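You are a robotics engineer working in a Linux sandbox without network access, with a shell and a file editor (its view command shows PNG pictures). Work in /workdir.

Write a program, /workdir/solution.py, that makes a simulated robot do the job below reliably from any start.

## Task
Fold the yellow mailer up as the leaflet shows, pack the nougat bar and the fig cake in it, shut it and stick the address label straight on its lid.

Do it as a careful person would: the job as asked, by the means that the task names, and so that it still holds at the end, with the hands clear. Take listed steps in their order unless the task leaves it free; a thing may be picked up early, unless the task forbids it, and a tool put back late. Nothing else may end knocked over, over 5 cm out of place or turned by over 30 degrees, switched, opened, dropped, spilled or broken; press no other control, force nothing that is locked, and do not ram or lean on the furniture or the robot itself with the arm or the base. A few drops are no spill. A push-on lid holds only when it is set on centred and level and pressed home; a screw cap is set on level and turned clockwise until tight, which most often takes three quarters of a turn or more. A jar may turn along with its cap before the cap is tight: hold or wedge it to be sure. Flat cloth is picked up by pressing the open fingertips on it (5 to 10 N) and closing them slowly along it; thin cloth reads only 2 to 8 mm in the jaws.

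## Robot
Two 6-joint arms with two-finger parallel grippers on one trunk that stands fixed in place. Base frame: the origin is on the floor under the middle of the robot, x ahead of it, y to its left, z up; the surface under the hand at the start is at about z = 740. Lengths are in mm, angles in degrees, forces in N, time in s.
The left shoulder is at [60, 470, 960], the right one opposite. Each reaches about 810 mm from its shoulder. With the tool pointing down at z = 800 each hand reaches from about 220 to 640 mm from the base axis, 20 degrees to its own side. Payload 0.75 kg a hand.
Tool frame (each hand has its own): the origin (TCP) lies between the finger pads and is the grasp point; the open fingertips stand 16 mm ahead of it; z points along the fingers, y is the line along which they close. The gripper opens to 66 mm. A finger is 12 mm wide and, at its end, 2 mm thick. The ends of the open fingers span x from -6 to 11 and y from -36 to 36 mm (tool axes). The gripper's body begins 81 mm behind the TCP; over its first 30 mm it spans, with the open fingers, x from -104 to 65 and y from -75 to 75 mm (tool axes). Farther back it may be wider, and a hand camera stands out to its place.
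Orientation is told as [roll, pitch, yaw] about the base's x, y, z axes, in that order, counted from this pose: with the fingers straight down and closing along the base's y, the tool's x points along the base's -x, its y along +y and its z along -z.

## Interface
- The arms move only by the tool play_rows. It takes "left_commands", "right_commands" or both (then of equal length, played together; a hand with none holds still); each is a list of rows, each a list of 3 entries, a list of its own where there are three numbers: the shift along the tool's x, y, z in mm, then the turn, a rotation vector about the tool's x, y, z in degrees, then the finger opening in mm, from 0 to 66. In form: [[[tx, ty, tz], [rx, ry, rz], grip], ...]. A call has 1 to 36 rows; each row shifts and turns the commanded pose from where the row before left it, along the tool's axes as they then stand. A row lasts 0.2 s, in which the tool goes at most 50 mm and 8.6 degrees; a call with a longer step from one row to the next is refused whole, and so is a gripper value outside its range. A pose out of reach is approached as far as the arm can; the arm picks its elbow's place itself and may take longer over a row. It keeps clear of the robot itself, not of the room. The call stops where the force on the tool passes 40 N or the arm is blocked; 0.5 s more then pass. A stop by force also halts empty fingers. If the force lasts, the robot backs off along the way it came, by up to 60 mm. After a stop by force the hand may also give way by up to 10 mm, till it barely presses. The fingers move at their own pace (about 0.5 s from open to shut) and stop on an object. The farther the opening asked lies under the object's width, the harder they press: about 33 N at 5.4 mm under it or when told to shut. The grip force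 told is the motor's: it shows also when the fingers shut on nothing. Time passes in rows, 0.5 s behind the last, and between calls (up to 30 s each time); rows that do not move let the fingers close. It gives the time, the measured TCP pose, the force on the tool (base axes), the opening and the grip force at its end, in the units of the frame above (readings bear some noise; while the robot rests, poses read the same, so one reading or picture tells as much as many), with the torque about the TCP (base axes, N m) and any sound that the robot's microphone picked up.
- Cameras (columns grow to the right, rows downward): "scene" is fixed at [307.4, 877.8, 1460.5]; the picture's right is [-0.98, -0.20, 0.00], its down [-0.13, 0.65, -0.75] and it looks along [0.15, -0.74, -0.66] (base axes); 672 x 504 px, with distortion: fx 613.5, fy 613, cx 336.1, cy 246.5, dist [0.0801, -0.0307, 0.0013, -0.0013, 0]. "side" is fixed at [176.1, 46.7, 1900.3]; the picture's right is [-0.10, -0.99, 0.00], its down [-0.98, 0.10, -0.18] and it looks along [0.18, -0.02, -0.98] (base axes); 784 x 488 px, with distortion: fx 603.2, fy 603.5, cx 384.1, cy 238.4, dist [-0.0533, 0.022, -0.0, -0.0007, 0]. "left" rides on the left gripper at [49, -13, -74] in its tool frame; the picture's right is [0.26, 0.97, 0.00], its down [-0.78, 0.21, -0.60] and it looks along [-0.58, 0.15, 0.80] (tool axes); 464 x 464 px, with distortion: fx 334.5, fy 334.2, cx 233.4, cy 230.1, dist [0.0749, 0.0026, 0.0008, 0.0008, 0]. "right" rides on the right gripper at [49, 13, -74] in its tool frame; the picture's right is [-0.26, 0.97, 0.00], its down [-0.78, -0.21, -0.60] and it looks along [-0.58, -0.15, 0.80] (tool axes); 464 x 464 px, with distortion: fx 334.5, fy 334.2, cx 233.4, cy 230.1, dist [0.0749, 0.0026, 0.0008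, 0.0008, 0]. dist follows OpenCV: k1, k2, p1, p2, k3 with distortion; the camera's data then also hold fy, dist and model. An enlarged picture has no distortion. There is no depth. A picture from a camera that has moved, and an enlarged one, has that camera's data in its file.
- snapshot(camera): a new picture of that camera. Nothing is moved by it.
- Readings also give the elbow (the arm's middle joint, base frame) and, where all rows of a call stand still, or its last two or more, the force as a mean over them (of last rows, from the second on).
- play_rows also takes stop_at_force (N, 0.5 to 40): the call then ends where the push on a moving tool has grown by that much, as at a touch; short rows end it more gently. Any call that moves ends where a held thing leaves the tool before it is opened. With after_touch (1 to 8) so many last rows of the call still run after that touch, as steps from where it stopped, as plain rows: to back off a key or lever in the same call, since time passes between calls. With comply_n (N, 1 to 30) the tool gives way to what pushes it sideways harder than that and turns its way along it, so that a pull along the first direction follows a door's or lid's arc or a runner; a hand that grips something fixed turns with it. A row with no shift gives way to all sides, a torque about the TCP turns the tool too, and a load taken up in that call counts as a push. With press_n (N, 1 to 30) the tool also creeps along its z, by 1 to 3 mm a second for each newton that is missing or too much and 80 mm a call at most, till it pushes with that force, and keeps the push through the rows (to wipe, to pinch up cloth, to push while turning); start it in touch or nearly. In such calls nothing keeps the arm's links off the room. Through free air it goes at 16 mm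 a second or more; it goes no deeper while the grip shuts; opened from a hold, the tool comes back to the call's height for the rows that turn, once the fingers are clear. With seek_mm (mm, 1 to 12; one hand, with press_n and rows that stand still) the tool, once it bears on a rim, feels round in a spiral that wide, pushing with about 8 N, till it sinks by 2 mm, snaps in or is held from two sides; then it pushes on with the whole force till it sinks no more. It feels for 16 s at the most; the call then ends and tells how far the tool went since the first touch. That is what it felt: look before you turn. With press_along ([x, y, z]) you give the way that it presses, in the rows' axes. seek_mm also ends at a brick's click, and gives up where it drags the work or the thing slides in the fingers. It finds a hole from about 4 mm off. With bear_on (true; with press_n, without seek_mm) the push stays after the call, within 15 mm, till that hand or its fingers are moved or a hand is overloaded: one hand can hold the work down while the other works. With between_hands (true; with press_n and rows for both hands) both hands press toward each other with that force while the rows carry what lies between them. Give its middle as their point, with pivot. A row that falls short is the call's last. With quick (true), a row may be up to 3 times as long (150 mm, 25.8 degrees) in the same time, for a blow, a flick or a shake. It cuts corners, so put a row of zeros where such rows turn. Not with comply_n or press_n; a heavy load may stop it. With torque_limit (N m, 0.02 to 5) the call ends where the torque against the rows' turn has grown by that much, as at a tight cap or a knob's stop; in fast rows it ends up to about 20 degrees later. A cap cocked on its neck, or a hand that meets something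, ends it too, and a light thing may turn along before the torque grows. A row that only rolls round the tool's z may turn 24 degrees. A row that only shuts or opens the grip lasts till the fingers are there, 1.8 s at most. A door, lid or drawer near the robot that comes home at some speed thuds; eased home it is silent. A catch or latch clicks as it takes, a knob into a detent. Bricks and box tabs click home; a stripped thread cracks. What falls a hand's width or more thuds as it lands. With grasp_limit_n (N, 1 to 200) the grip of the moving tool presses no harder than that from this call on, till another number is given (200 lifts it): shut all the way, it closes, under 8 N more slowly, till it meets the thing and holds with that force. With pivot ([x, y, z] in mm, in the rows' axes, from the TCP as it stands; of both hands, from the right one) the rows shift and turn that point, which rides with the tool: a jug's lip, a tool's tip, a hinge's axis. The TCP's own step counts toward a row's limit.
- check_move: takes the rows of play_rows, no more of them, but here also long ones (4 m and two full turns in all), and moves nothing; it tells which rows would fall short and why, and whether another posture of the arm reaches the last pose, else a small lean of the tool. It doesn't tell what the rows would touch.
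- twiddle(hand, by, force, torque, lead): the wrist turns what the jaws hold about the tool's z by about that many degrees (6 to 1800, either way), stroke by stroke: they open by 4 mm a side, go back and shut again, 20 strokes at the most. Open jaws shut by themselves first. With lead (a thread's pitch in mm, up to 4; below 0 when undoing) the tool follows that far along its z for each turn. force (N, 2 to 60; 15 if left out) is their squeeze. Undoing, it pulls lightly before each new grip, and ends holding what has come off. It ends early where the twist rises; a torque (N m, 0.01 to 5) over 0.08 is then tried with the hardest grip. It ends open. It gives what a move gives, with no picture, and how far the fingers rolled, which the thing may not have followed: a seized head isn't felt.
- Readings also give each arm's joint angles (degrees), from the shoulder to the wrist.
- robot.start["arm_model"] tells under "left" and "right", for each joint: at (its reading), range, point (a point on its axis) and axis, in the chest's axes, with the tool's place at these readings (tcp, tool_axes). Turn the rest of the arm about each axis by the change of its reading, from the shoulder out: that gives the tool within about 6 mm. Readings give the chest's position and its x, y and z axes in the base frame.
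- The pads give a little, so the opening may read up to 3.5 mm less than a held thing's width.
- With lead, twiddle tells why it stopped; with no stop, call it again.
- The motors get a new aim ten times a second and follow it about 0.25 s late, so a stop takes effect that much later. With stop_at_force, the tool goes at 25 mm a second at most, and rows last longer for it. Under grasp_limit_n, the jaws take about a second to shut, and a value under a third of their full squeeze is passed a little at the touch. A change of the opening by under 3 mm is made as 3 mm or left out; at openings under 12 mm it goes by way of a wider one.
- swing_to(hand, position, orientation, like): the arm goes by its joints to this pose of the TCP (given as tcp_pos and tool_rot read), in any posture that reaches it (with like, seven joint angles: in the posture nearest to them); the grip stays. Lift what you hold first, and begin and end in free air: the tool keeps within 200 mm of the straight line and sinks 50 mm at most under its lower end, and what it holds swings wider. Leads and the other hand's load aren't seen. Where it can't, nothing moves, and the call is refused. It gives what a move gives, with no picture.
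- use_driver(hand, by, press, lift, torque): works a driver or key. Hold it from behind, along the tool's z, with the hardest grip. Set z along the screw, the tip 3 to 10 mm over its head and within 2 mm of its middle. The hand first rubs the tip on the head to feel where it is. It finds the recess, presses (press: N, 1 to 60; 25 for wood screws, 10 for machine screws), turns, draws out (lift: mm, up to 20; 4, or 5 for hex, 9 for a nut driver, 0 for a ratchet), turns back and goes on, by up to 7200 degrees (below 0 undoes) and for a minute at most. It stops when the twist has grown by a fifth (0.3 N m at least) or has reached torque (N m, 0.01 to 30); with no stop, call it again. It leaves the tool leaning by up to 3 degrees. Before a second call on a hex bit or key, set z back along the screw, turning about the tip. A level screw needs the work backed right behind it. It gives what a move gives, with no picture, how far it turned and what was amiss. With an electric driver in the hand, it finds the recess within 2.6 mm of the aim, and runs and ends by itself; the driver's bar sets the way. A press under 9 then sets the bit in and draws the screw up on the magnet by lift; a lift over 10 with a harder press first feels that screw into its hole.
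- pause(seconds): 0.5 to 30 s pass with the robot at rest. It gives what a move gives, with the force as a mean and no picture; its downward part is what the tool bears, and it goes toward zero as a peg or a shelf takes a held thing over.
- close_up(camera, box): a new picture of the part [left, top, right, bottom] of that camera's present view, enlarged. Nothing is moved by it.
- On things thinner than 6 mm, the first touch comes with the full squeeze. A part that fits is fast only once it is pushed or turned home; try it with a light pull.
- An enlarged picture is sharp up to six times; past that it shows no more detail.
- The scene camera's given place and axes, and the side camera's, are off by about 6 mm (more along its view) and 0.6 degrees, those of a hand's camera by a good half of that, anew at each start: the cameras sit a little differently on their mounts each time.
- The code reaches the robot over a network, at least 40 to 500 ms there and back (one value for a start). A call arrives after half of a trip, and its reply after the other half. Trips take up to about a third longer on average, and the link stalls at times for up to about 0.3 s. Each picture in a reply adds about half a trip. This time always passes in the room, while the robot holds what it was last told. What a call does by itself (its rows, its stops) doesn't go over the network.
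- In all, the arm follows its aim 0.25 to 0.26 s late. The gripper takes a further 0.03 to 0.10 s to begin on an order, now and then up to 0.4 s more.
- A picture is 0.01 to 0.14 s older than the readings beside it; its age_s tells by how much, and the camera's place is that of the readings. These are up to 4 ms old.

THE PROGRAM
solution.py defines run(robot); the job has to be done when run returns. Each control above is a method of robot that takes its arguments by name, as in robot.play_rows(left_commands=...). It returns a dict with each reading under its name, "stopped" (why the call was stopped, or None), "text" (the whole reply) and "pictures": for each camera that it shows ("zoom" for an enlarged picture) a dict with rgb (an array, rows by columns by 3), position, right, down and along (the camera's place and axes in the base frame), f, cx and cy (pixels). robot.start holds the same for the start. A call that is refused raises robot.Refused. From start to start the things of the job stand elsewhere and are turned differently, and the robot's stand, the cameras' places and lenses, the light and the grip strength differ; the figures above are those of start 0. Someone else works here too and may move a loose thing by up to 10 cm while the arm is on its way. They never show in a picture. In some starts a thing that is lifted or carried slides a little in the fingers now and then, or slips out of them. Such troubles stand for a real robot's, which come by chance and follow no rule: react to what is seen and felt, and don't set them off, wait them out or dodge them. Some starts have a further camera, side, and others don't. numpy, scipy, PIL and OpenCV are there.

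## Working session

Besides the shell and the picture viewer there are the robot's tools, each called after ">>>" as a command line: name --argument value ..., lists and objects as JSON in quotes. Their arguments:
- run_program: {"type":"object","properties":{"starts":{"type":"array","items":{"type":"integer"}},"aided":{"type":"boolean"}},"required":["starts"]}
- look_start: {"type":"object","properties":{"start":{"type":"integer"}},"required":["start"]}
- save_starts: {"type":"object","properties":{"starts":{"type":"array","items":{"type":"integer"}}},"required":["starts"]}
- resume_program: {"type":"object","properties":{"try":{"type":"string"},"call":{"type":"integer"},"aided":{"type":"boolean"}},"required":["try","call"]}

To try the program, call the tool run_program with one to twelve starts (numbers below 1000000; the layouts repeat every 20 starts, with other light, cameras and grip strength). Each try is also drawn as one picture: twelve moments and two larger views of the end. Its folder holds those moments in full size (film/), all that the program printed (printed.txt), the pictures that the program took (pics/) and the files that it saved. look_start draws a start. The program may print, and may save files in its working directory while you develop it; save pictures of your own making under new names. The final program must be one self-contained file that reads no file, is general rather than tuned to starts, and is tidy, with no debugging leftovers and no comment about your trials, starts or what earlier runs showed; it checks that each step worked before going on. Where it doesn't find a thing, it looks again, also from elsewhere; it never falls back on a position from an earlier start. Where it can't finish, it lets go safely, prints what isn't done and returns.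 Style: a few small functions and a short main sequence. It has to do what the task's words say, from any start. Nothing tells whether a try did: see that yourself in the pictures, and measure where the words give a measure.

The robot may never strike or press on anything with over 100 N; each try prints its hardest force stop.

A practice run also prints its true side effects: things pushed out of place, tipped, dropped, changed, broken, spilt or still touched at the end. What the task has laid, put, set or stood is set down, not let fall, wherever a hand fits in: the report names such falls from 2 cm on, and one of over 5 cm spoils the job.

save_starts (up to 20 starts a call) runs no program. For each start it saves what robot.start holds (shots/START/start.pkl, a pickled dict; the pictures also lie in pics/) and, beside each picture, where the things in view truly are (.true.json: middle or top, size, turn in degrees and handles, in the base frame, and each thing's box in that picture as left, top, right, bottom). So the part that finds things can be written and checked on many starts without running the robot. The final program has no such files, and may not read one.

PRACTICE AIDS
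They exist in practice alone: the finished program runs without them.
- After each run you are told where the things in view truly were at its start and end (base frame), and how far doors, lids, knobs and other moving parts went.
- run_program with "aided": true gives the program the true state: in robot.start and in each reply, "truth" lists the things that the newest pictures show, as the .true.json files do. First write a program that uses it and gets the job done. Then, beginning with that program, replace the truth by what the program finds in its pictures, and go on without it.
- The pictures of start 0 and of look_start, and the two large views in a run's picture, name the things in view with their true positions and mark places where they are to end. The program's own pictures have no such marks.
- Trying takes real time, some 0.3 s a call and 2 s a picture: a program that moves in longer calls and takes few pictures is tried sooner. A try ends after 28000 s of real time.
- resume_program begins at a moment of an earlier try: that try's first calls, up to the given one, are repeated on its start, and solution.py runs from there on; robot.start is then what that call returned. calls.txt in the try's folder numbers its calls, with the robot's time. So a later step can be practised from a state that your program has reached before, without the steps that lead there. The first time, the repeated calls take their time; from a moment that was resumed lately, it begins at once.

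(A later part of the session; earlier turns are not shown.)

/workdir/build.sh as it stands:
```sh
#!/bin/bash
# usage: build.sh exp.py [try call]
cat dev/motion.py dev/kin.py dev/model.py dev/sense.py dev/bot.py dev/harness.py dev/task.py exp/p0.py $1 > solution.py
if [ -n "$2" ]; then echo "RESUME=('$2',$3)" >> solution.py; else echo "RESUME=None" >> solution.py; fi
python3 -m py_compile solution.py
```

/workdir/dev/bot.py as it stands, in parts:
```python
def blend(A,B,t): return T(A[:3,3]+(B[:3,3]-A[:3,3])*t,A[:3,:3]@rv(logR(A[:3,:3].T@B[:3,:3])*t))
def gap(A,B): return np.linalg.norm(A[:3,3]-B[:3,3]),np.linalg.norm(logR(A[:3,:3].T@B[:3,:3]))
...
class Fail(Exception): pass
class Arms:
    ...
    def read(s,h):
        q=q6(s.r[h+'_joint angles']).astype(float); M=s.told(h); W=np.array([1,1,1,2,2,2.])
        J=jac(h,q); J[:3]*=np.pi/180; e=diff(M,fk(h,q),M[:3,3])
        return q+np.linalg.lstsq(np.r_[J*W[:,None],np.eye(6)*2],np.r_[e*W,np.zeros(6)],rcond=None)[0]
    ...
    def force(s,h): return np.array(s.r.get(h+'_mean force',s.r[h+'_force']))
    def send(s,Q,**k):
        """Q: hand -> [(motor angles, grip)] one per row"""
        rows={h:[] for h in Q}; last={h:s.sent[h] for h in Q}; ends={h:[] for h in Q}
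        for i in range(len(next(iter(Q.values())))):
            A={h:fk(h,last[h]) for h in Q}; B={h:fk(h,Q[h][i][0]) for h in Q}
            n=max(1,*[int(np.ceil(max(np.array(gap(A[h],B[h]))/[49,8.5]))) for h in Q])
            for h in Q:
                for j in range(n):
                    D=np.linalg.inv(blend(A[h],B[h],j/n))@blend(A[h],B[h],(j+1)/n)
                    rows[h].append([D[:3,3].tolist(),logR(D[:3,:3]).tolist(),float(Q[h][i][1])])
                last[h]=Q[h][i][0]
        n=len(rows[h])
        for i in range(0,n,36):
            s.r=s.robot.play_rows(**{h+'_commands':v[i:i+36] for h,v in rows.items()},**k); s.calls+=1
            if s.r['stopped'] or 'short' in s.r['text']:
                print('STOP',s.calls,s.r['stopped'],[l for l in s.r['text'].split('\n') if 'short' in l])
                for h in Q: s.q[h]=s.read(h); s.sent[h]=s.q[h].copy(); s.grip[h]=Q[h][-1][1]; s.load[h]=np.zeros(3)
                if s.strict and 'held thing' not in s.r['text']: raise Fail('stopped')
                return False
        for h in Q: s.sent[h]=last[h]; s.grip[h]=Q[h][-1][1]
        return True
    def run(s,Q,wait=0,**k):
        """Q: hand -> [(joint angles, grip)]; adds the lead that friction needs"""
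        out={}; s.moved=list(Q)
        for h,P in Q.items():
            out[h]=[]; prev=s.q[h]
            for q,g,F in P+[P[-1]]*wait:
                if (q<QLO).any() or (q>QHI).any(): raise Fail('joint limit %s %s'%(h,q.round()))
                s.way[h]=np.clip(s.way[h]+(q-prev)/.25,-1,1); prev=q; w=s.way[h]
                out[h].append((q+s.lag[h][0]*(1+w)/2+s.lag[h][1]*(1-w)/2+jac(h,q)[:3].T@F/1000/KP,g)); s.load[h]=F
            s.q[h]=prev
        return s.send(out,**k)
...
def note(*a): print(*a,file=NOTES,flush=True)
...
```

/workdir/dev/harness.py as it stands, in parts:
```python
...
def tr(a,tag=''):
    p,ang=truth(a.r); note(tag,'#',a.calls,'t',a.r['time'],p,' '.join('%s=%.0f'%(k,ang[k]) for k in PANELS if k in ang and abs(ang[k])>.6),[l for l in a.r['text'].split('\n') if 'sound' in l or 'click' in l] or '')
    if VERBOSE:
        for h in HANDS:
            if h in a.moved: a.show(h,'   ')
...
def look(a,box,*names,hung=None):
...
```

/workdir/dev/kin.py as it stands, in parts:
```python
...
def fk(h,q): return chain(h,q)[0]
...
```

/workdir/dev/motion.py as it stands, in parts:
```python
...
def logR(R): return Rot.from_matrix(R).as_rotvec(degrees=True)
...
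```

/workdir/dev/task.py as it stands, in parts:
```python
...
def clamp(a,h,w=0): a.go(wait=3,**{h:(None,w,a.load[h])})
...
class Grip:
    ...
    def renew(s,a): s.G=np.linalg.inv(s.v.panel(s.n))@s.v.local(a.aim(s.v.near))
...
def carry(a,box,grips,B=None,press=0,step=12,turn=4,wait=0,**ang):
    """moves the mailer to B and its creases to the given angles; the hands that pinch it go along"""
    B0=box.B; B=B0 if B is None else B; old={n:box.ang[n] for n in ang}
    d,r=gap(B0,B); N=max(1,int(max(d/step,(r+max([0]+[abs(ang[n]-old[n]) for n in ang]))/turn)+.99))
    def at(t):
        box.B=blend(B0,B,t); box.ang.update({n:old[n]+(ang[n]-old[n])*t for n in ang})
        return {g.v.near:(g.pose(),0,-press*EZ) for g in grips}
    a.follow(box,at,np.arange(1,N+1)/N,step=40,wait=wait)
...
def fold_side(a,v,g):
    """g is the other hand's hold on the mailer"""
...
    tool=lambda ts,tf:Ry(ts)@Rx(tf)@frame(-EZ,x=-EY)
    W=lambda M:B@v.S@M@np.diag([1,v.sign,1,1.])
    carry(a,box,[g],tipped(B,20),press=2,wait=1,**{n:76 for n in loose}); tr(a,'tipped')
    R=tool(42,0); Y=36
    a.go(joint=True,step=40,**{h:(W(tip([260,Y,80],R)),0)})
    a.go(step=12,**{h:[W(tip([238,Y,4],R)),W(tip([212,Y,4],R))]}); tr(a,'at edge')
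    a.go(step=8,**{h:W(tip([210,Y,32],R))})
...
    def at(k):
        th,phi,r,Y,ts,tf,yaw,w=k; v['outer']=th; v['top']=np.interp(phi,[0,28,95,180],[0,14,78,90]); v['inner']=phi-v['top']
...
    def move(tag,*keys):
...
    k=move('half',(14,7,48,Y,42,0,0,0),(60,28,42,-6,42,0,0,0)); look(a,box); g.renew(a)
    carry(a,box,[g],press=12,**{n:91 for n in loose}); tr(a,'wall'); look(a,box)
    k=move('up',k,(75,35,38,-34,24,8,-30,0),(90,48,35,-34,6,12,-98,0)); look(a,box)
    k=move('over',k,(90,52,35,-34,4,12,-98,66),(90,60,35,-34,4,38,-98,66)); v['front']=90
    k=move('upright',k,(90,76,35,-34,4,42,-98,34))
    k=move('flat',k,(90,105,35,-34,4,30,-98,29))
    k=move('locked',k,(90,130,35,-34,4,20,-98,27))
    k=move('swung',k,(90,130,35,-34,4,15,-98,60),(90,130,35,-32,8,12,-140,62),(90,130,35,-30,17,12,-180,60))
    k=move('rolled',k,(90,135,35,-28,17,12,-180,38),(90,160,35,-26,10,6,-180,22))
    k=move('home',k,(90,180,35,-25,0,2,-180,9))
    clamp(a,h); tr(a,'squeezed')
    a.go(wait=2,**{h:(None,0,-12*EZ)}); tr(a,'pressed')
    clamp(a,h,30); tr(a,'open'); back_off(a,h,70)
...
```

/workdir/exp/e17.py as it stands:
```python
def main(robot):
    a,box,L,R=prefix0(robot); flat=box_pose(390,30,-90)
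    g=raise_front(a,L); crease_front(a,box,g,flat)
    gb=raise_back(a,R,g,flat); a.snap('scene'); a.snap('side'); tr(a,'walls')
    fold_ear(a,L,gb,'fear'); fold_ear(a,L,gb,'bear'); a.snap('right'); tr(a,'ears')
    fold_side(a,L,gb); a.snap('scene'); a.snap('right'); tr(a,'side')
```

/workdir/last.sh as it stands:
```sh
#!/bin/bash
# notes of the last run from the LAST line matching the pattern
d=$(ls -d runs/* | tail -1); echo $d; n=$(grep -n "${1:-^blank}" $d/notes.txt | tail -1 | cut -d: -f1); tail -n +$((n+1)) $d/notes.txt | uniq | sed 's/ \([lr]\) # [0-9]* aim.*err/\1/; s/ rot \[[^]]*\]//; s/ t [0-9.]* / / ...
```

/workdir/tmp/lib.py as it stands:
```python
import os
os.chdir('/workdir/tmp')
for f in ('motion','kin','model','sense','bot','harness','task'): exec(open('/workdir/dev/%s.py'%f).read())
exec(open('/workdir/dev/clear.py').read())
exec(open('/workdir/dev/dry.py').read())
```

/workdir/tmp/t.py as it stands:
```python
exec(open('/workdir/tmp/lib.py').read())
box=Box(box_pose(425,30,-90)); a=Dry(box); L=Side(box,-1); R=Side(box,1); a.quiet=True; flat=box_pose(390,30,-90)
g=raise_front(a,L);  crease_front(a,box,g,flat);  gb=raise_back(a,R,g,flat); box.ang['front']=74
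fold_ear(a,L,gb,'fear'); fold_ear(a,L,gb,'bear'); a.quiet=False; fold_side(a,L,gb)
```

```bash
cd /workdir
python3 - <<'P'
s=open('dev/bot.py').read()
i=s.index("    def send(s,Q,**k):"); j=s.index("    def run(s,Q,wait=0,**k):")
s=s[:i]+'''    def send(s,Q,**k):
        """Q: hand -> [(motor angles, grip)] one per row"""
        n=len(next(iter(Q.values()))); i=0
        while i<n:
            rows={h:[] for h in Q}; last={h:s.sent[h] for h in Q}; index=[]
            while i<n:
                A={h:fk(h,last[h]) for h in Q}; B={h:fk(h,Q[h][i][0]) for h in Q}
                m=max(1,*[int(np.ceil(max(np.array(gap(A[h],B[h]))/[49,8.5]))) for h in Q])
                if index and len(index)+m>36: break
                for h in Q:
                    for j in range(m):
                        D=np.linalg.inv(blend(A[h],B[h],j/m))@blend(A[h],B[h],(j+1)/m)
                        rows[h].append([D[:3,3].tolist(),logR(D[:3,:3]).tolist(),float(Q[h][i][1])])
                    last[h]=Q[h][i][0]
                index+=[i]*m; i+=1
            s.r=s.robot.play_rows(**{h+'_commands':v for h,v in rows.items()},**k); s.calls+=1
            for h in Q: s.sent[h]=last[h]; s.grip[h]=Q[h][i-1][1]
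            why=s.r['stopped'] or ''
            if 'left the tool' in why:
                note('let go',s.calls,why[:32]); i=index[int(why.split('row ')[1].split()[0])-1]
                for h in Q: s.sent[h]=s.read(h)
            elif why or 'short' in s.r['text']:
                print('STOP',s.calls,why,[l for l in s.r['text'].split('\\n') if 'short' in l])
                for h in Q: s.q[h]=s.read(h); s.sent[h]=s.q[h].copy(); s.load[h]=np.zeros(3)
                if s.strict: raise Fail('stopped')
                return False
        return True
'''+s[j:]
open('dev/bot.py','w').write(s)
s=open('dev/task.py').read()
i=s.index("    k=move('half'"); j=s.index("    clamp(a,h); tr(a,'squeezed')")
s=s[:i]+'''    k=move('half',(14,7,48,Y,42,0,0,0),(25,12,40,Y-8,42,0,0,0),(60,14,17,-6,48,0,0,0)); look(a,box); g.renew(a)
    carry(a,box,[g],press=12,**{n:89 for n in loose}); tr(a,'wall'); look(a,box)
    k=move('up',k,(78,24,19,-34,30,8,-30,0),(90,44,20,-34,6,12,-92,0)); look(a,box)
    k=move('over',k,(90,48,20,-34,4,12,-92,66),(90,52,20,-34,4,36,-92,66)); v['front']=90
    k=move('upright',k,(90,66,20,-34,4,42,-92,33))
    k=move('flat',k,(90,118,20,-34,4,32,-92,28))
    k=move('locked',k,(90,150,20,-34,0,22,-92,26))
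    k=move('swung',k,(90,150,20,-34,0,15,-92,56),(90,150,20,-32,4,12,-140,56),(90,150,20,-30,10,10,-180,45))
    k=move('rolled',k,(90,152,20,-28,10,10,-180,22),(90,170,20,-26,4,4,-180,13))
    k=move('home',k,(90,180,20,-25,0,2,-180,9))
'''+s[j:]
open('dev/task.py','w').write(s)
P
python3 tmp/t.py | tail -28 | grep '^#' | cut -c1-190; ./build.sh exp/e17.py 039_start11 110
```

```text
#50 n10 L[ 20 33 104 69 48 -32] z38 L:innerL/finger+1:-1 L:innerL/finger-1:-1
#51 n3 R[ 28  56  72  75  50 -113] z26 FEEDER 15 R:back/finger+1:-1 R:lid/finger+1:5 R:bearR/finger+1:-1 R:wingR/finger+1:-1
#52 n28 L[ 47 31 90 -6 47 -41] z75 L:innerL/finger-1:-1 L:innerL/finger+1:-1
#53 n15 L[ 59 30 107 -57 34 15] z40 L:innerL/finger+1:-1
#54 n6 L[ 60 32 106 -68 37 25] z42 L:innerL/finger+1:-1 L:front/finger-1:-1
#55 n9 L[ 57 33 101 -48 33  4] z38 L:front/finger-1:-1 L:innerL/finger+1:-1
#56 n6 L[ 54 35 95 -28 40 -19] z34 L:front/finger-1:-1 L:innerL/finger+1:-1 L:topL/finger+1:2 L:fearL/finger-1:6
#57 n18 L[ 43  33  97  1  36 -137] z29 L:front/finger-1:3 L:topL/finger+1:2 L:innerL/finger+1:-1
#58 n7 L[ 43  38  85  0  51 -136] z36 L:innerL/finger+1:1 L:fearL/finger-1:-1 L:outerL/finger-1:-1 L:topL/finger-1:1
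#59 n2 L[ 44  41  80  -2  58 -135] z40 L:outerL/finger-1:-1 L:topL/finger-1:-1 L:innerL/finger+1:1 L:fearL/finger-1:-1
#60 n1 L[ 44  41  80  -2  58 -135] z40 L:outerL/finger-1:-1 L:topL/finger+1:-1 L:innerL/finger+1:-1 L:fearL/finger-1:-1
#61 n2 L[ 44  41  80  -2  58 -135] z40 L:outerL/finger-1:-1 L:topL/finger+1:-1 L:innerL/finger+1:-1 L:fearL/finger-1:-1
#62 n1 L[ 44  41  80  -2  58 -135] z40 L:fearL/finger-1:4
#63 n3 L[ 44  34  77  -2  67 -135] z63 
```

>>> resume_program --try "039_start11" --call 110 --aided true

```text
start 11: the program ran to its end; ended at 291 s after 29 calls; force stops 0; side effects: sweets box back is still touched; picture: runs/041_start11/film.png
truly, at the start (base frame, mm): yellow mailer middle [333.0, -6.0, 741.0], turned -96.0 degrees; nougat bar middle [501.0, 412.0, 748.0], turned 69.0 degrees; yellow mailer inside top [337.0, -7.0, 743.0], turned -96.0 degrees; fig cake middle [291.0, 330.0, 749.0], turned 147.0 degrees; address label middle [477.0, -396.0, 816.0], turned -68.0 degrees; yellow mailer left inner wall middle [353.0, 186.0, 741.0], turned to 0.0 degrees (shut 90.0, open 0.0); yellow mailer left wall top middle [349.0, 154.0, 741.0], turned to 0.0 degrees (shut 90.0, open 0.0); yellow mailer left outer wall middle [346.0, 121.0, 741.0], turned to -0.0 degrees (shut 90.0, open 0.0); yellow mailer left back ear middle [432.0, 105.0, 741.0], turned to 0.0 degrees (shut 90.0, open 0.0); yellow mailer right outer wall middle [319.0, -134.0, 741.0], turned to -0.0 degrees (shut 90.0, open 0.0); yellow mailer right wall top middle [316.0, -166.0, 741.0], turned to 0.0 degrees (shut 90.0, open 0.0); yellow mailer right back ear middle [407.0, -136.0, 741.0], turned to 0.0 degrees (shut 90.0, open 0.0); yellow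 mailer left front ear middle [258.0, 123.0, 741.0], turned to -0.0 degrees (shut 90.0, open 0.0); yellow mailer right inner wall middle [313.0, -198.0, 741.0], turned to 0.0 degrees (shut 90.0, open 0.0); yellow mailer right front ear middle [233.0, -118.0, 741.0], turned to -0.0 degrees (shut 90.0, open 0.0); yellow mailer back wall middle [421.0, -16.0, 741.0], turned to -0.0 degrees (shut 90.0, open 0.0)
truly, at the end (base frame, mm): yellow mailer middle [447.0, 31.0, 742.0], turned -90.0 degrees; nougat bar middle [501.0, 412.0, 748.0], turned 69.0 degrees; yellow mailer inside top [451.0, 31.0, 743.0], turned -90.0 degrees; fig cake middle [291.0, 330.0, 749.0], turned 147.0 degrees; address label middle [477.0, -396.0, 816.0], turned -68.0 degrees; yellow mailer right back ear middle [505.0, -90.0, 770.0], turned to 0.1 degrees (shut 90.0, open 0.0); yellow mailer left inner wall middle [448.0, 141.0, 812.0], turned to 34.1 degrees (shut 90.0, open 0.0); yellow mailer right outer wall middle [447.0, -97.0, 742.0], turned to 0.1 degrees (shut 90.0, open 0.0); yellow mailer right lid wing middle [502.0, -77.0, 859.0], turned to 0.9 degrees (shut 90.0, open 0.0); yellow mailer back wall middle [506.0, 31.0, 771.0], turned to 91.5 degrees (shut 90.0, open 0.0); yellow mailer left front ear middle [405.0, 134.0, 776.0], turned to 74.5 degrees (shut 90.0, open 0.0); yellow mailer right wall top middle [447.0, -129.0, 742.0], turned to 0.0 degrees (shut 90.0, open 0.0); yellow mailer left wall top middle [448.0, 165.0, 791.0], turned to 57.2 degrees (shut 90.0, open 0.0); yellow mailer left lid wing middle [504.0, 140.0, 859.0], turned to -0.8 degrees (shut 90.0, open 0.0); yellow mailer left outer wall middle [448.0, 148.0, 765.0], turned to 51.4 degrees (shut 90.0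, open 0.0); yellow mailer lid middle [503.0, 31.0, 858.0], turned to 0.1 degrees (shut 90.0, open 0.0)
truly, parts that move: yellow mailer left inner wall turns from 90 (shut) to 0 (open) degrees: 0 at the start, -0.1 to 63.3 on the way, 34.1 at the end; yellow mailer left wall top turns from 90 (shut) to 0 (open) degrees: 0 at the start, -0.2 to 97.8 on the way, 57.2 at the end; yellow mailer left outer wall turns from 90 (shut) to 0 (open) degrees: -0 at the start, -0 to 90.4 on the way, 51.4 at the end; yellow mailer left back ear turns from 90 (shut) to 0 (open) degrees: 0 at the start, 0 to 90 on the way, 89.5 at the end; yellow mailer right outer wall turns from 90 (shut) to 0 (open) degrees: -0 at the start, -0 to 0.7 on the way, 0.1 at the end; yellow mailer right wall top turns from 90 (shut) to 0 (open) degrees: 0 at the start, 0 to 0 on the way, 0 at the end; yellow mailer right back ear turns from 90 (shut) to 0 (open) degrees: 0 at the start, 0 to 0.1 on the way, 0.1 at the end; yellow mailer left front ear turns from 90 (shut) to 0 (open) degrees: -0 at the start, -0 to 95 on the way, 74.5 at the end
```

```bash
cd /workdir && ./last.sh '^lowered'
```

```text
runs/041_start11
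 r [-3.2 -1.9 -1.2] F [-16.4 -11.3 21.5] w 2.4 32.3
 moved [ 5. -2.1 0. ] [ 0. -0. 1.]
half # 111 ([440, 26, 742], -86, 0) back=78 outerL=51 topL=28 innerL=8 bearL=77 fearL=72  | l [ 1.8 1.2 -1.1] F [ 9.9 -1.4 -6.2] w 0.0 24.6
 moved [ 1.9 -3.1 0. ] [0. 0. 2.]
wall # 114 ([441, 27, 741], -86, 0) back=90 outerL=52 topL=26 innerL=7 bearL=87 fearL=72  | r [-1.9 -0.5 -2. ] F [5.7 0.2 7. ] w 2.4 32.1
 moved [-0.9 1.1 0. ] [0. 0. 0.]
up # 116 ([441, 27, 741], -86, 0) back=90 outerL=90 topL=32 innerL=9 bearL=90 fearL=94  | l [ 3.7 3.8 -0.7] F [-7.2 11.9 2.2] w 0.0 24.9
 moved [0. 0. 0.] [0. 0. 0.]
over # 119 ([440, 27, 741], -86, 0) front=68 back=91 outerL=90 topL=35 innerL=10 bearL=90 fearL=95  | l [3.6 4.6 0.4] F [0.8 1. 5.7] w 66.0 0.6
upright # 121 ([443, 28, 741], -87, 0) front=91 back=91 outerL=90 topL=51 innerL=12 bearL=90 fearL=90  | l [1.8 1.8 0.5] F [-6. 12.2 5.7] w 33.3 0.4
flat # 123 ([444, 28, 741], -87, 0) front=92 back=91 outerL=90 topL=68 innerL=31 bearL=90 fearL=90  | l [ 3.1 -0.9 6.4] F [-10. 10.6 15.7] w 28.2 4.6
locked # 125 ([444, 28, 741], -87, 0) front=90 back=91 outerL=88 innerL=42 bearL=89 fearL=89  | l [ 2.6 -3.2 5.9] F [-4.1 5.9 7. ] w 27.5 2.1
swung # 127 ([445, 30, 741], -89, 0) front=85 back=91 outerL=87 innerL=38 bearL=89 fearL=89  | l [-0.2 -1.8 4.5] F [ 0.6 -2.7 -1. ] w 45.6 1.2
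let go 129 stopped in row 5 (left hand): th
rolled # 130 ([448, 26, 741], -89, 0) front=86 back=91 outerL=90 innerL=63 bearL=90 fearL=90  | l [0.2 1. 2.8] F [-10.2 11.5 5.3] w 14.6 10.0
home # 132 ([449, 26, 741], -89, 0) front=86 back=91 outerL=90 topL=98 innerL=62 bearL=90 fearL=90  | l [ 0.7 -0.4 3.6] F [-8.9 10.7 4.6] w 14.3 31.6
squeezed # 134 ([449, 26, 741], -89, 0) front=86 back=91 outerL=89 topL=98 innerL=62 bearL=90 fearL=90  | l [ 0.7 -0.4 3.6] F [-9.6 10.8 5.2] w 14.3 31.9
pressed # 135 ([449, 26, 741], -89, 0) front=86 back=91 outerL=89 topL=98 innerL=62 bearL=90 fearL=90  | l [ 0.8 -0.3 3.7] F [-4.1 6. 18. ] w 14.3 32.2
open # 136 ([448, 29, 742], -89, 0) front=86 back=91 outerL=89 topL=96 innerL=61 bearL=90 fearL=89  | l [ -3.1 2.9 -10.5] F [ 0.9 -0.7 6.9] w 30.6 0.9
side # 139 ([447, 31, 742], -90, 0) back=92 outerL=51 topL=57 innerL=34 fearL=74  | l [0.1 1.2 0.2] F [ 0.1 0.8 -5.8] w 30.3 0.1
```

```bash
cd /workdir && ls && ls dev exp tmp | head -120 && wc -l dev/*.py
```

```text
__pycache__
build.sh
dev
exp
last.sh
notes.txt
pics
replay.sh
runs
shots
solution.py
start0
tmp
dev:
bot.py
clear.py
dry.py
harness.py
kin.py
lib0.py
model.py
motion.py
sense.py
task.py
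task_old.py

exp:
e1.py
e10.py
e11.py
e12.py
e13.py
e14.py
e15.py
e16.py
e17.py
e2.py
e3.py
e4.py
e5.py
e6.py
e7.py
e8.py
e9.py
p0.py

tmp:
a.png
carve0.py
carve1.py
k1.py
k2.py
lay.py
lib.py
maps.py
notes.txt
rect.py
s1.py
sc0.png
sc1.png
sc2.png
sc3.png
sc4.png
sheet.py
stiff.py
stiff2.py
t.py
t2.py
t3.py
v1.py
v2.py
v3.py
v4.py
v5.py
vox.npy
  152 dev/bot.py
   86 dev/clear.py
   46 dev/dry.py
   44 dev/harness.py
   31 dev/kin.py
   12 dev/lib0.py
  108 dev/model.py
   77 dev/motion.py
   69 dev/sense.py
  155 dev/task.py
   38 dev/task_old.py
  818 total
```

```bash
cd /workdir && cat dev/task.py
```

```text
TIP=np.array([2.5,0,14.5])
EX,EY,EZ=np.eye(3)
HAND={1:'right',-1:'left'}
def shift(*p): return T(p,np.eye(3))
def tip(p,R,y=0):
    """tool pose with the fingertips' middle, or a point y beside it, at p"""
    return T(np.array(p,float)-R@(TIP+[0,y,0]),R)
def lean(tilt,az,roll=0):
    """fingers point down, leaning by tilt toward azimuth az; roll 0: they close in the leaning plane"""
    return Rz(az)@Ry(-tilt)@frame(-EZ,y=EX)@Rz(roll)
def polar(r,th,off=0): c,s=np.cos(np.radians(th)),np.sin(np.radians(th)); return np.array([r*c+off*s,0,r*s-off*c])
def ramp(tilt,skew=0): return Ry(tilt)@frame(-EZ,y=EX)@Ry(skew)
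def pinch(x,y,heading,cam):
    """tool pose that takes the flat blank by its faces at x, y"""
    return tip([x,y,THICK/2],frame(Rz(heading)@EX,x=cam*Rz(heading)@EY))
def span(a,b,step): return np.linspace(a,b,int(abs(b-a)/step+.99)+1)[1:] if a!=b else [b]
class Box:
    def __init__(s,B): s.B=B; s.ang={n:0. for n in PANELS}
    def panel(s,n): return s.B@panel_frames(s.ang)[n]
class Side:
    """the mailer as one hand sees it: that hand's end is +x, so that one set of moves serves both"""
    def __init__(s,box,sign): s.box=box; s.sign=sign; s.S=np.diag([sign,1,1,1.]); s.near=HAND[sign]; s.far=HAND[-sign]
    def name(s,n): return n if n in PANELS else n+'RL'[s.sign<0]
    def __getitem__(s,n): return s.box.ang[s.name(n)]
    def __setitem__(s,n,v): s.box.ang[s.name(n)]=float(v)
    def panel(s,n): return s.S@panel_frames(s.box.ang)[s.name(n)]@s.S
    def crease(s,n,along=0):
        """frame on a crease: x out along the unfolded panel, z the way it folds"""
        par,pt,ax,_=PANELS[n if n in PANELS else n+'R']; ax=np.array([*ax,0.]); par=par.rstrip('R')
        return s.panel(par)@T(np.array([*pt,THICK/2])+np.abs(ax)*along,np.c_[np.cross(EZ,ax),-ax,EZ])
    def world(s,M): return s.box.B@s.S@M@np.diag([1,s.sign,1,1.])
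    def local(s,M): return np.linalg.inv(s.box.B@s.S)@M@np.diag([1,s.sign,1,1.])
    def put(s,M,w,F=(0,0,0)): return s.world(M),w,(s.box.B@s.S)[:3,:3]@F
def clamp(a,h,w=0): a.go(wait=3,**{h:(None,w,a.load[h])})
def back_off(a,h,d,w=None,**k): a.go(**{h:(a.aim(h)@shift(0,0,-d),a.grip[h] if w is None else w)},**k)
def raise_front(a,v):
    box=v.box; L,Hd=v.near,v.far; X=30; W=30
    H=v.crease('front',X); u=H[:3,0]
    hold=lambda z,F=0*EZ,y=8:v.put(tip([X,y,z],lean(31,0,90)),0,F)
    def corner(p,tilt,skew,yaw,w=W):
        R=Rz(yaw)@ramp(tilt,skew); return H@T(p-R@[-3,w/2,14.5],R)
    stand=lambda r,z,F=0*EZ:v.put(corner(np.array([r,0,z-1.4]),5,2,-8),W,F)
    def arc(k):
        th,r,N,Tn,tilt,skew,yaw,w=k; v['front']=th
        return {L:v.put(corner(polar(r,th,1.4),tilt,skew,yaw,w),w,H[:3,:3]@polar(-N,th,-Tn)),Hd:hold(3,(2+.6*N)*u-20*EZ,2)}
    a.go(joint=True,step=40,**{Hd:hold(35),L:stand(64.5,35)})
    a.go(**{Hd:hold(10),L:stand(64.5,8)}); a.settle(*HANDS,tries=2)
    a.go(step=4,**{Hd:[hold(3),hold(3,-20*EZ)],L:[stand(64.5,0),stand(64.5,0,-8*EZ)]}); tr(a,'down')
    a.go(step=3,**{Hd:[hold(3,6*u-20*EZ),hold(3,6*u-20*EZ,-1.5)]}); tr(a,'drag')
    box.B=box.B@shift(*u*5)
    a.go(**{L:stand(59.5,0,-18*u-2*EZ),Hd:hold(3,13*u-20*EZ,2)}); tr(a,'load')
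    a.follow(box,arc,[(3,59.5,18,1,5,2,-8,W),(6,59.5,18,2,5,2,-8,W),(6,59.5,18,1,5,-22,-8,W),(6,59.5,18,1,15,-22,12,W)],step=8,turn=4); tr(a,'rolled')
    a.follow(box,arc,[(15,59.5,12,4,22,-22,12,W),(22,59.5,8,6,22,-22,12,W),(30,59,8,6,22,-22,12,W),(40,58,6,6,22,-22,12,W),(50,56,5,6,22,-22,12,W),(60,52,4,6,22,-15,6,W),(72,45,0,6,18,-10,0,W)],step=8,turn=4); tr(a,'pushed')
    look(a,box)
    a.follow(box,arc,[(72,r,0,4,18,-10,0,w) for r,w in ((45,20),(34,12),(34,6),(34,2.8))],step=6)
    clamp(a,L); tr(a,'pinched')
    a.go(**{Hd:hold(12)}); back_off(a,Hd,130); a.go(joint=True,step=40,**{Hd:(PARK[Hd],66)})
    look(a,box); return Grip(a,v,'front')
class Grip:
    def __init__(s,a,v,n):
        s.v=v; s.n=n; s.G=np.linalg.inv(v.panel(n))@v.local(a.at(v.near))
    def update(s,a):
        """the mailer, flat on the table, is where this hand has got to"""
        A,M=s.pose(),a.at(s.v.near); B=s.v.box.B; turn=logR(M[:3,:3]@A[:3,:3].T)[2]
        s.v.box.B=shift(*(M-A)[:2,3],0)@about(A[:3,3],Rz(turn))@B
    def renew(s,a): s.G=np.linalg.inv(s.v.panel(s.n))@s.v.local(a.aim(s.v.near))
    def pose(s): return s.v.world(s.v.panel(s.n)@s.G)
def carry(a,box,grips,B=None,press=0,step=12,turn=4,wait=0,**ang):
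    """moves the mailer to B and its creases to the given angles; the hands that pinch it go along"""
    B0=box.B; B=B0 if B is None else B; old={n:box.ang[n] for n in ang}
    d,r=gap(B0,B); N=max(1,int(max(d/step,(r+max([0]+[abs(ang[n]-old[n]) for n in ang]))/turn)+.99))
    def at(t):
        box.B=blend(B0,B,t); box.ang.update({n:old[n]+(ang[n]-old[n])*t for n in ang})
        return {g.v.near:(g.pose(),0,-press*EZ) for g in grips}
    a.follow(box,at,np.arange(1,N+1)/N,step=40,wait=wait)
def tipped(B,deg,lift=0):
    c=np.array([0,-59,0.]); return shift(0,0,lift)@B@T(c-Rx(deg)@c,Rx(deg))
def about(c,R): return T(np.array(c,float)-R@c,R)
def sloped(B,dy,dz,deg,roll=0): return B@about([-62,0,0],Ry(-roll))@shift(0,dy,dz)@about([0,59,0],Rx(-deg))
def crease_front(a,box,g,flat):
    carry(a,box,[g],front=90,press=7); tr(a,90)
    carry(a,box,[g],shift(-45,0,0)@flat,front=100,press=3); tr(a,'moved')
    carry(a,box,[g],front=144,press=8,wait=1); tr(a,'over')
    carry(a,box,[g],front=95,press=3); tr(a,'back')
def raise_back(a,v,gf,flat):
    """v.near takes the back wall while the other hand holds the mailer up by its front wall"""
    box=v.box; h=v.near
    for t in (8,16,25,37): carry(a,box,[gf],sloped(shift(0,-t*1.1,0)@flat,-t*2.3,225.5*np.sin(np.radians(t)),t,t*.4),front=np.interp(t,[0,37],[90,58]),step=20,turn=6)
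    tr(a,'tipped'); look(a,box,hung=gf)
    v['back']=15; M=shift(0,0,-6)@v.panel('back')@pinch(80,89,214,1); v['back']=0
    a.go(joint=True,step=40,**{h:v.put(shift(0,0,30)@M@shift(0,0,-80),60)})
    a.go(**{h:[v.put(M@shift(0,0,-70),60),v.put(M,60)]},step=15); a.settle(h); tr(a,'around')
    v['back']=15; g=Grip(a,v,'back'); g.G=pinch(80,89,214,1); a.go(wait=3,**{h:(g.pose(),0)}); tr(a,'shut')
    carry(a,box,[gf,g],sloped(shift(0,-10,0)@flat,-55,85,15,5),front=75,back=45); tr(a,'half')
    carry(a,box,[gf,g],flat,front=92,back=80,press=3); tr(a,'down')
    clamp(a,v.far,24); back_off(a,v.far,60); a.go(joint=True,step=40,**{v.far:PARK[v.far]}); tr(a,'alone')
    carry(a,box,[g],back=108,press=8,wait=1); tr(a,'over')
    carry(a,box,[g],back=91,press=3); carry(a,box,[g],shift(65,0,0)@flat,press=3); carry(a,box,[g],press=12,wait=1); tr(a,'back'); look(a,box)
    return Grip(a,v,'back')
def finger(p,R,w,way):
    """tool pose with the tip of the finger that lies toward way at p"""
    return tip(p,R,w/2*np.sign(R[:,1]@way))
def press_front(a,v,g):
    h=v.near; g.update(a); H=v.crease('front',25); R=lean(20,90,90)
    def at(th):
        v['front']=th; return {h:v.put(tip(xf(H,polar(46,th,np.interp(th,[70,120,170],[9,6,3]))),R),0)}
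    M,w,_=at(55)[h]
    a.go(joint=True,step=40,**{h:(shift(0,0,60)@M,w)}); a.go(step=15,**{h:M}); tr(a,'behind')
    a.follow(v.box,at,span(55,182,8),wait=1); tr(a,'flat')
    a.follow(v.box,at,span(182,70,6)); v['front']=90; a.go(**{h:shift(0,0,60)@a.aim(h)}); tr(a,'front free')
def fold_ear(a,v,g,n):
    h=v.near; e=1 if n=='bear' else -1; g.update(a); t=np.radians(v['back' if e>0 else 'front']); F=np.diag([1,e,1])
    def at(th):
        v[n]=np.clip(th,0,178); wall=np.pi/2+(t-np.pi/2)*np.interp(th,[0,60,120,170],[1,.5,.5,1.3])
        R=Rz(e*np.interp(th,[0,90,160],[5,-6,-18]))@Ry(60)@frame(-EZ,x=EX); z=np.interp(th,[0,90],[19,23])
        p=[95,59-THICK/2+z*np.cos(wall),z]+Rz(-th)@[np.interp(th,[0,90,160],[42,40,36]),np.interp(th,[0,30,60,90,120,160],[10,6,5,5,5,4]),0]
        return {h:v.put(tip(F@p,R),0)}
    M,w,_=at(-18)[h]
    a.go(joint=True,step=40,**{h:(shift(0,0,50)@M@shift(0,0,-70),w)}); a.go(step=15,**{h:[M@shift(0,0,-40),M]}); tr(a,'behind')
    a.follow(v.box,at,span(-18,146,8),wait=1); tr(a,'ear in')
    a.follow(v.box,at,span(146,66,6)); v[n]=80; back_off(a,h,60); a.go(**{h:shift(0,0,40)@a.aim(h)}); tr(a,'ear free')
def fold_side(a,v,g):
    """g is the other hand's hold on the mailer"""
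    box=v.box; look(a,box); g.renew(a); h=v.near; B=box.B; loose=['back'] if g.n=='back' else []
    tool=lambda ts,tf:Ry(ts)@Rx(tf)@frame(-EZ,x=-EY)
    W=lambda M:B@v.S@M@np.diag([1,v.sign,1,1.])
    carry(a,box,[g],tipped(B,20),press=2,wait=1,**{n:76 for n in loose}); tr(a,'tipped')
    R=tool(42,0); Y=36
    a.go(joint=True,step=40,**{h:(W(tip([260,Y,80],R)),0)})
    a.go(step=12,**{h:[W(tip([238,Y,4],R)),W(tip([212,Y,4],R))]}); tr(a,'at edge')
    a.go(step=8,**{h:W(tip([210,Y,32],R))})
    carry(a,box,[g],B,press=12,**{n:80 for n in loose}); tr(a,'lowered'); look(a,box); g.renew(a)
    def at(k):
        th,phi,r,Y,ts,tf,yaw,w=k; v['outer']=th; v['top']=np.interp(phi,[0,28,95,180],[0,14,78,90]); v['inner']=phi-v['top']
        return {h:v.put(tip(xf(v.panel('inner'),[164+r,Y,-1.5]),Ry(ts)@Rx(tf)@Rz(-yaw)@tool(0,0),-w/2),w)}
    def move(tag,*keys):
        a.follow(box,at,between(keys,[5,6,4,6,6,6,7,6]),wait=1); tr(a,tag); a.snap(v.far); return keys[-1]
    k=move('half',(14,7,48,Y,42,0,0,0),(25,12,40,Y-8,42,0,0,0),(60,14,17,-6,48,0,0,0)); look(a,box); g.renew(a)
    carry(a,box,[g],press=12,**{n:89 for n in loose}); tr(a,'wall'); look(a,box)
    k=move('up',k,(78,24,19,-34,30,8,-30,0),(90,44,20,-34,6,12,-92,0)); look(a,box)
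    k=move('over',k,(90,48,20,-34,4,12,-92,66),(90,52,20,-34,4,36,-92,66)); v['front']=90
    k=move('upright',k,(90,66,20,-34,4,42,-92,33))
    k=move('flat',k,(90,118,20,-34,4,32,-92,28))
    k=move('locked',k,(90,150,20,-34,0,22,-92,26))
    k=move('swung',k,(90,150,20,-34,0,15,-92,56),(90,150,20,-32,4,12,-140,56),(90,150,20,-30,10,10,-180,45))
    k=move('rolled',k,(90,152,20,-28,10,10,-180,22),(90,170,20,-26,4,4,-180,13))
    k=move('home',k,(90,180,20,-25,0,2,-180,9))
    clamp(a,h); tr(a,'squeezed')
    a.go(wait=2,**{h:(None,0,-12*EZ)}); tr(a,'pressed')
    clamp(a,h,30); tr(a,'open'); back_off(a,h,70)
def between(keys,steps):
    keys=np.array(keys,float); out=[]
    for A,B in zip(keys,keys[1:]):
        n=max(1,int(np.max(np.abs(B-A)/steps)+.99)); out+=[A+(B-A)*j/n for j in range(1,n+1)]
    return out
```

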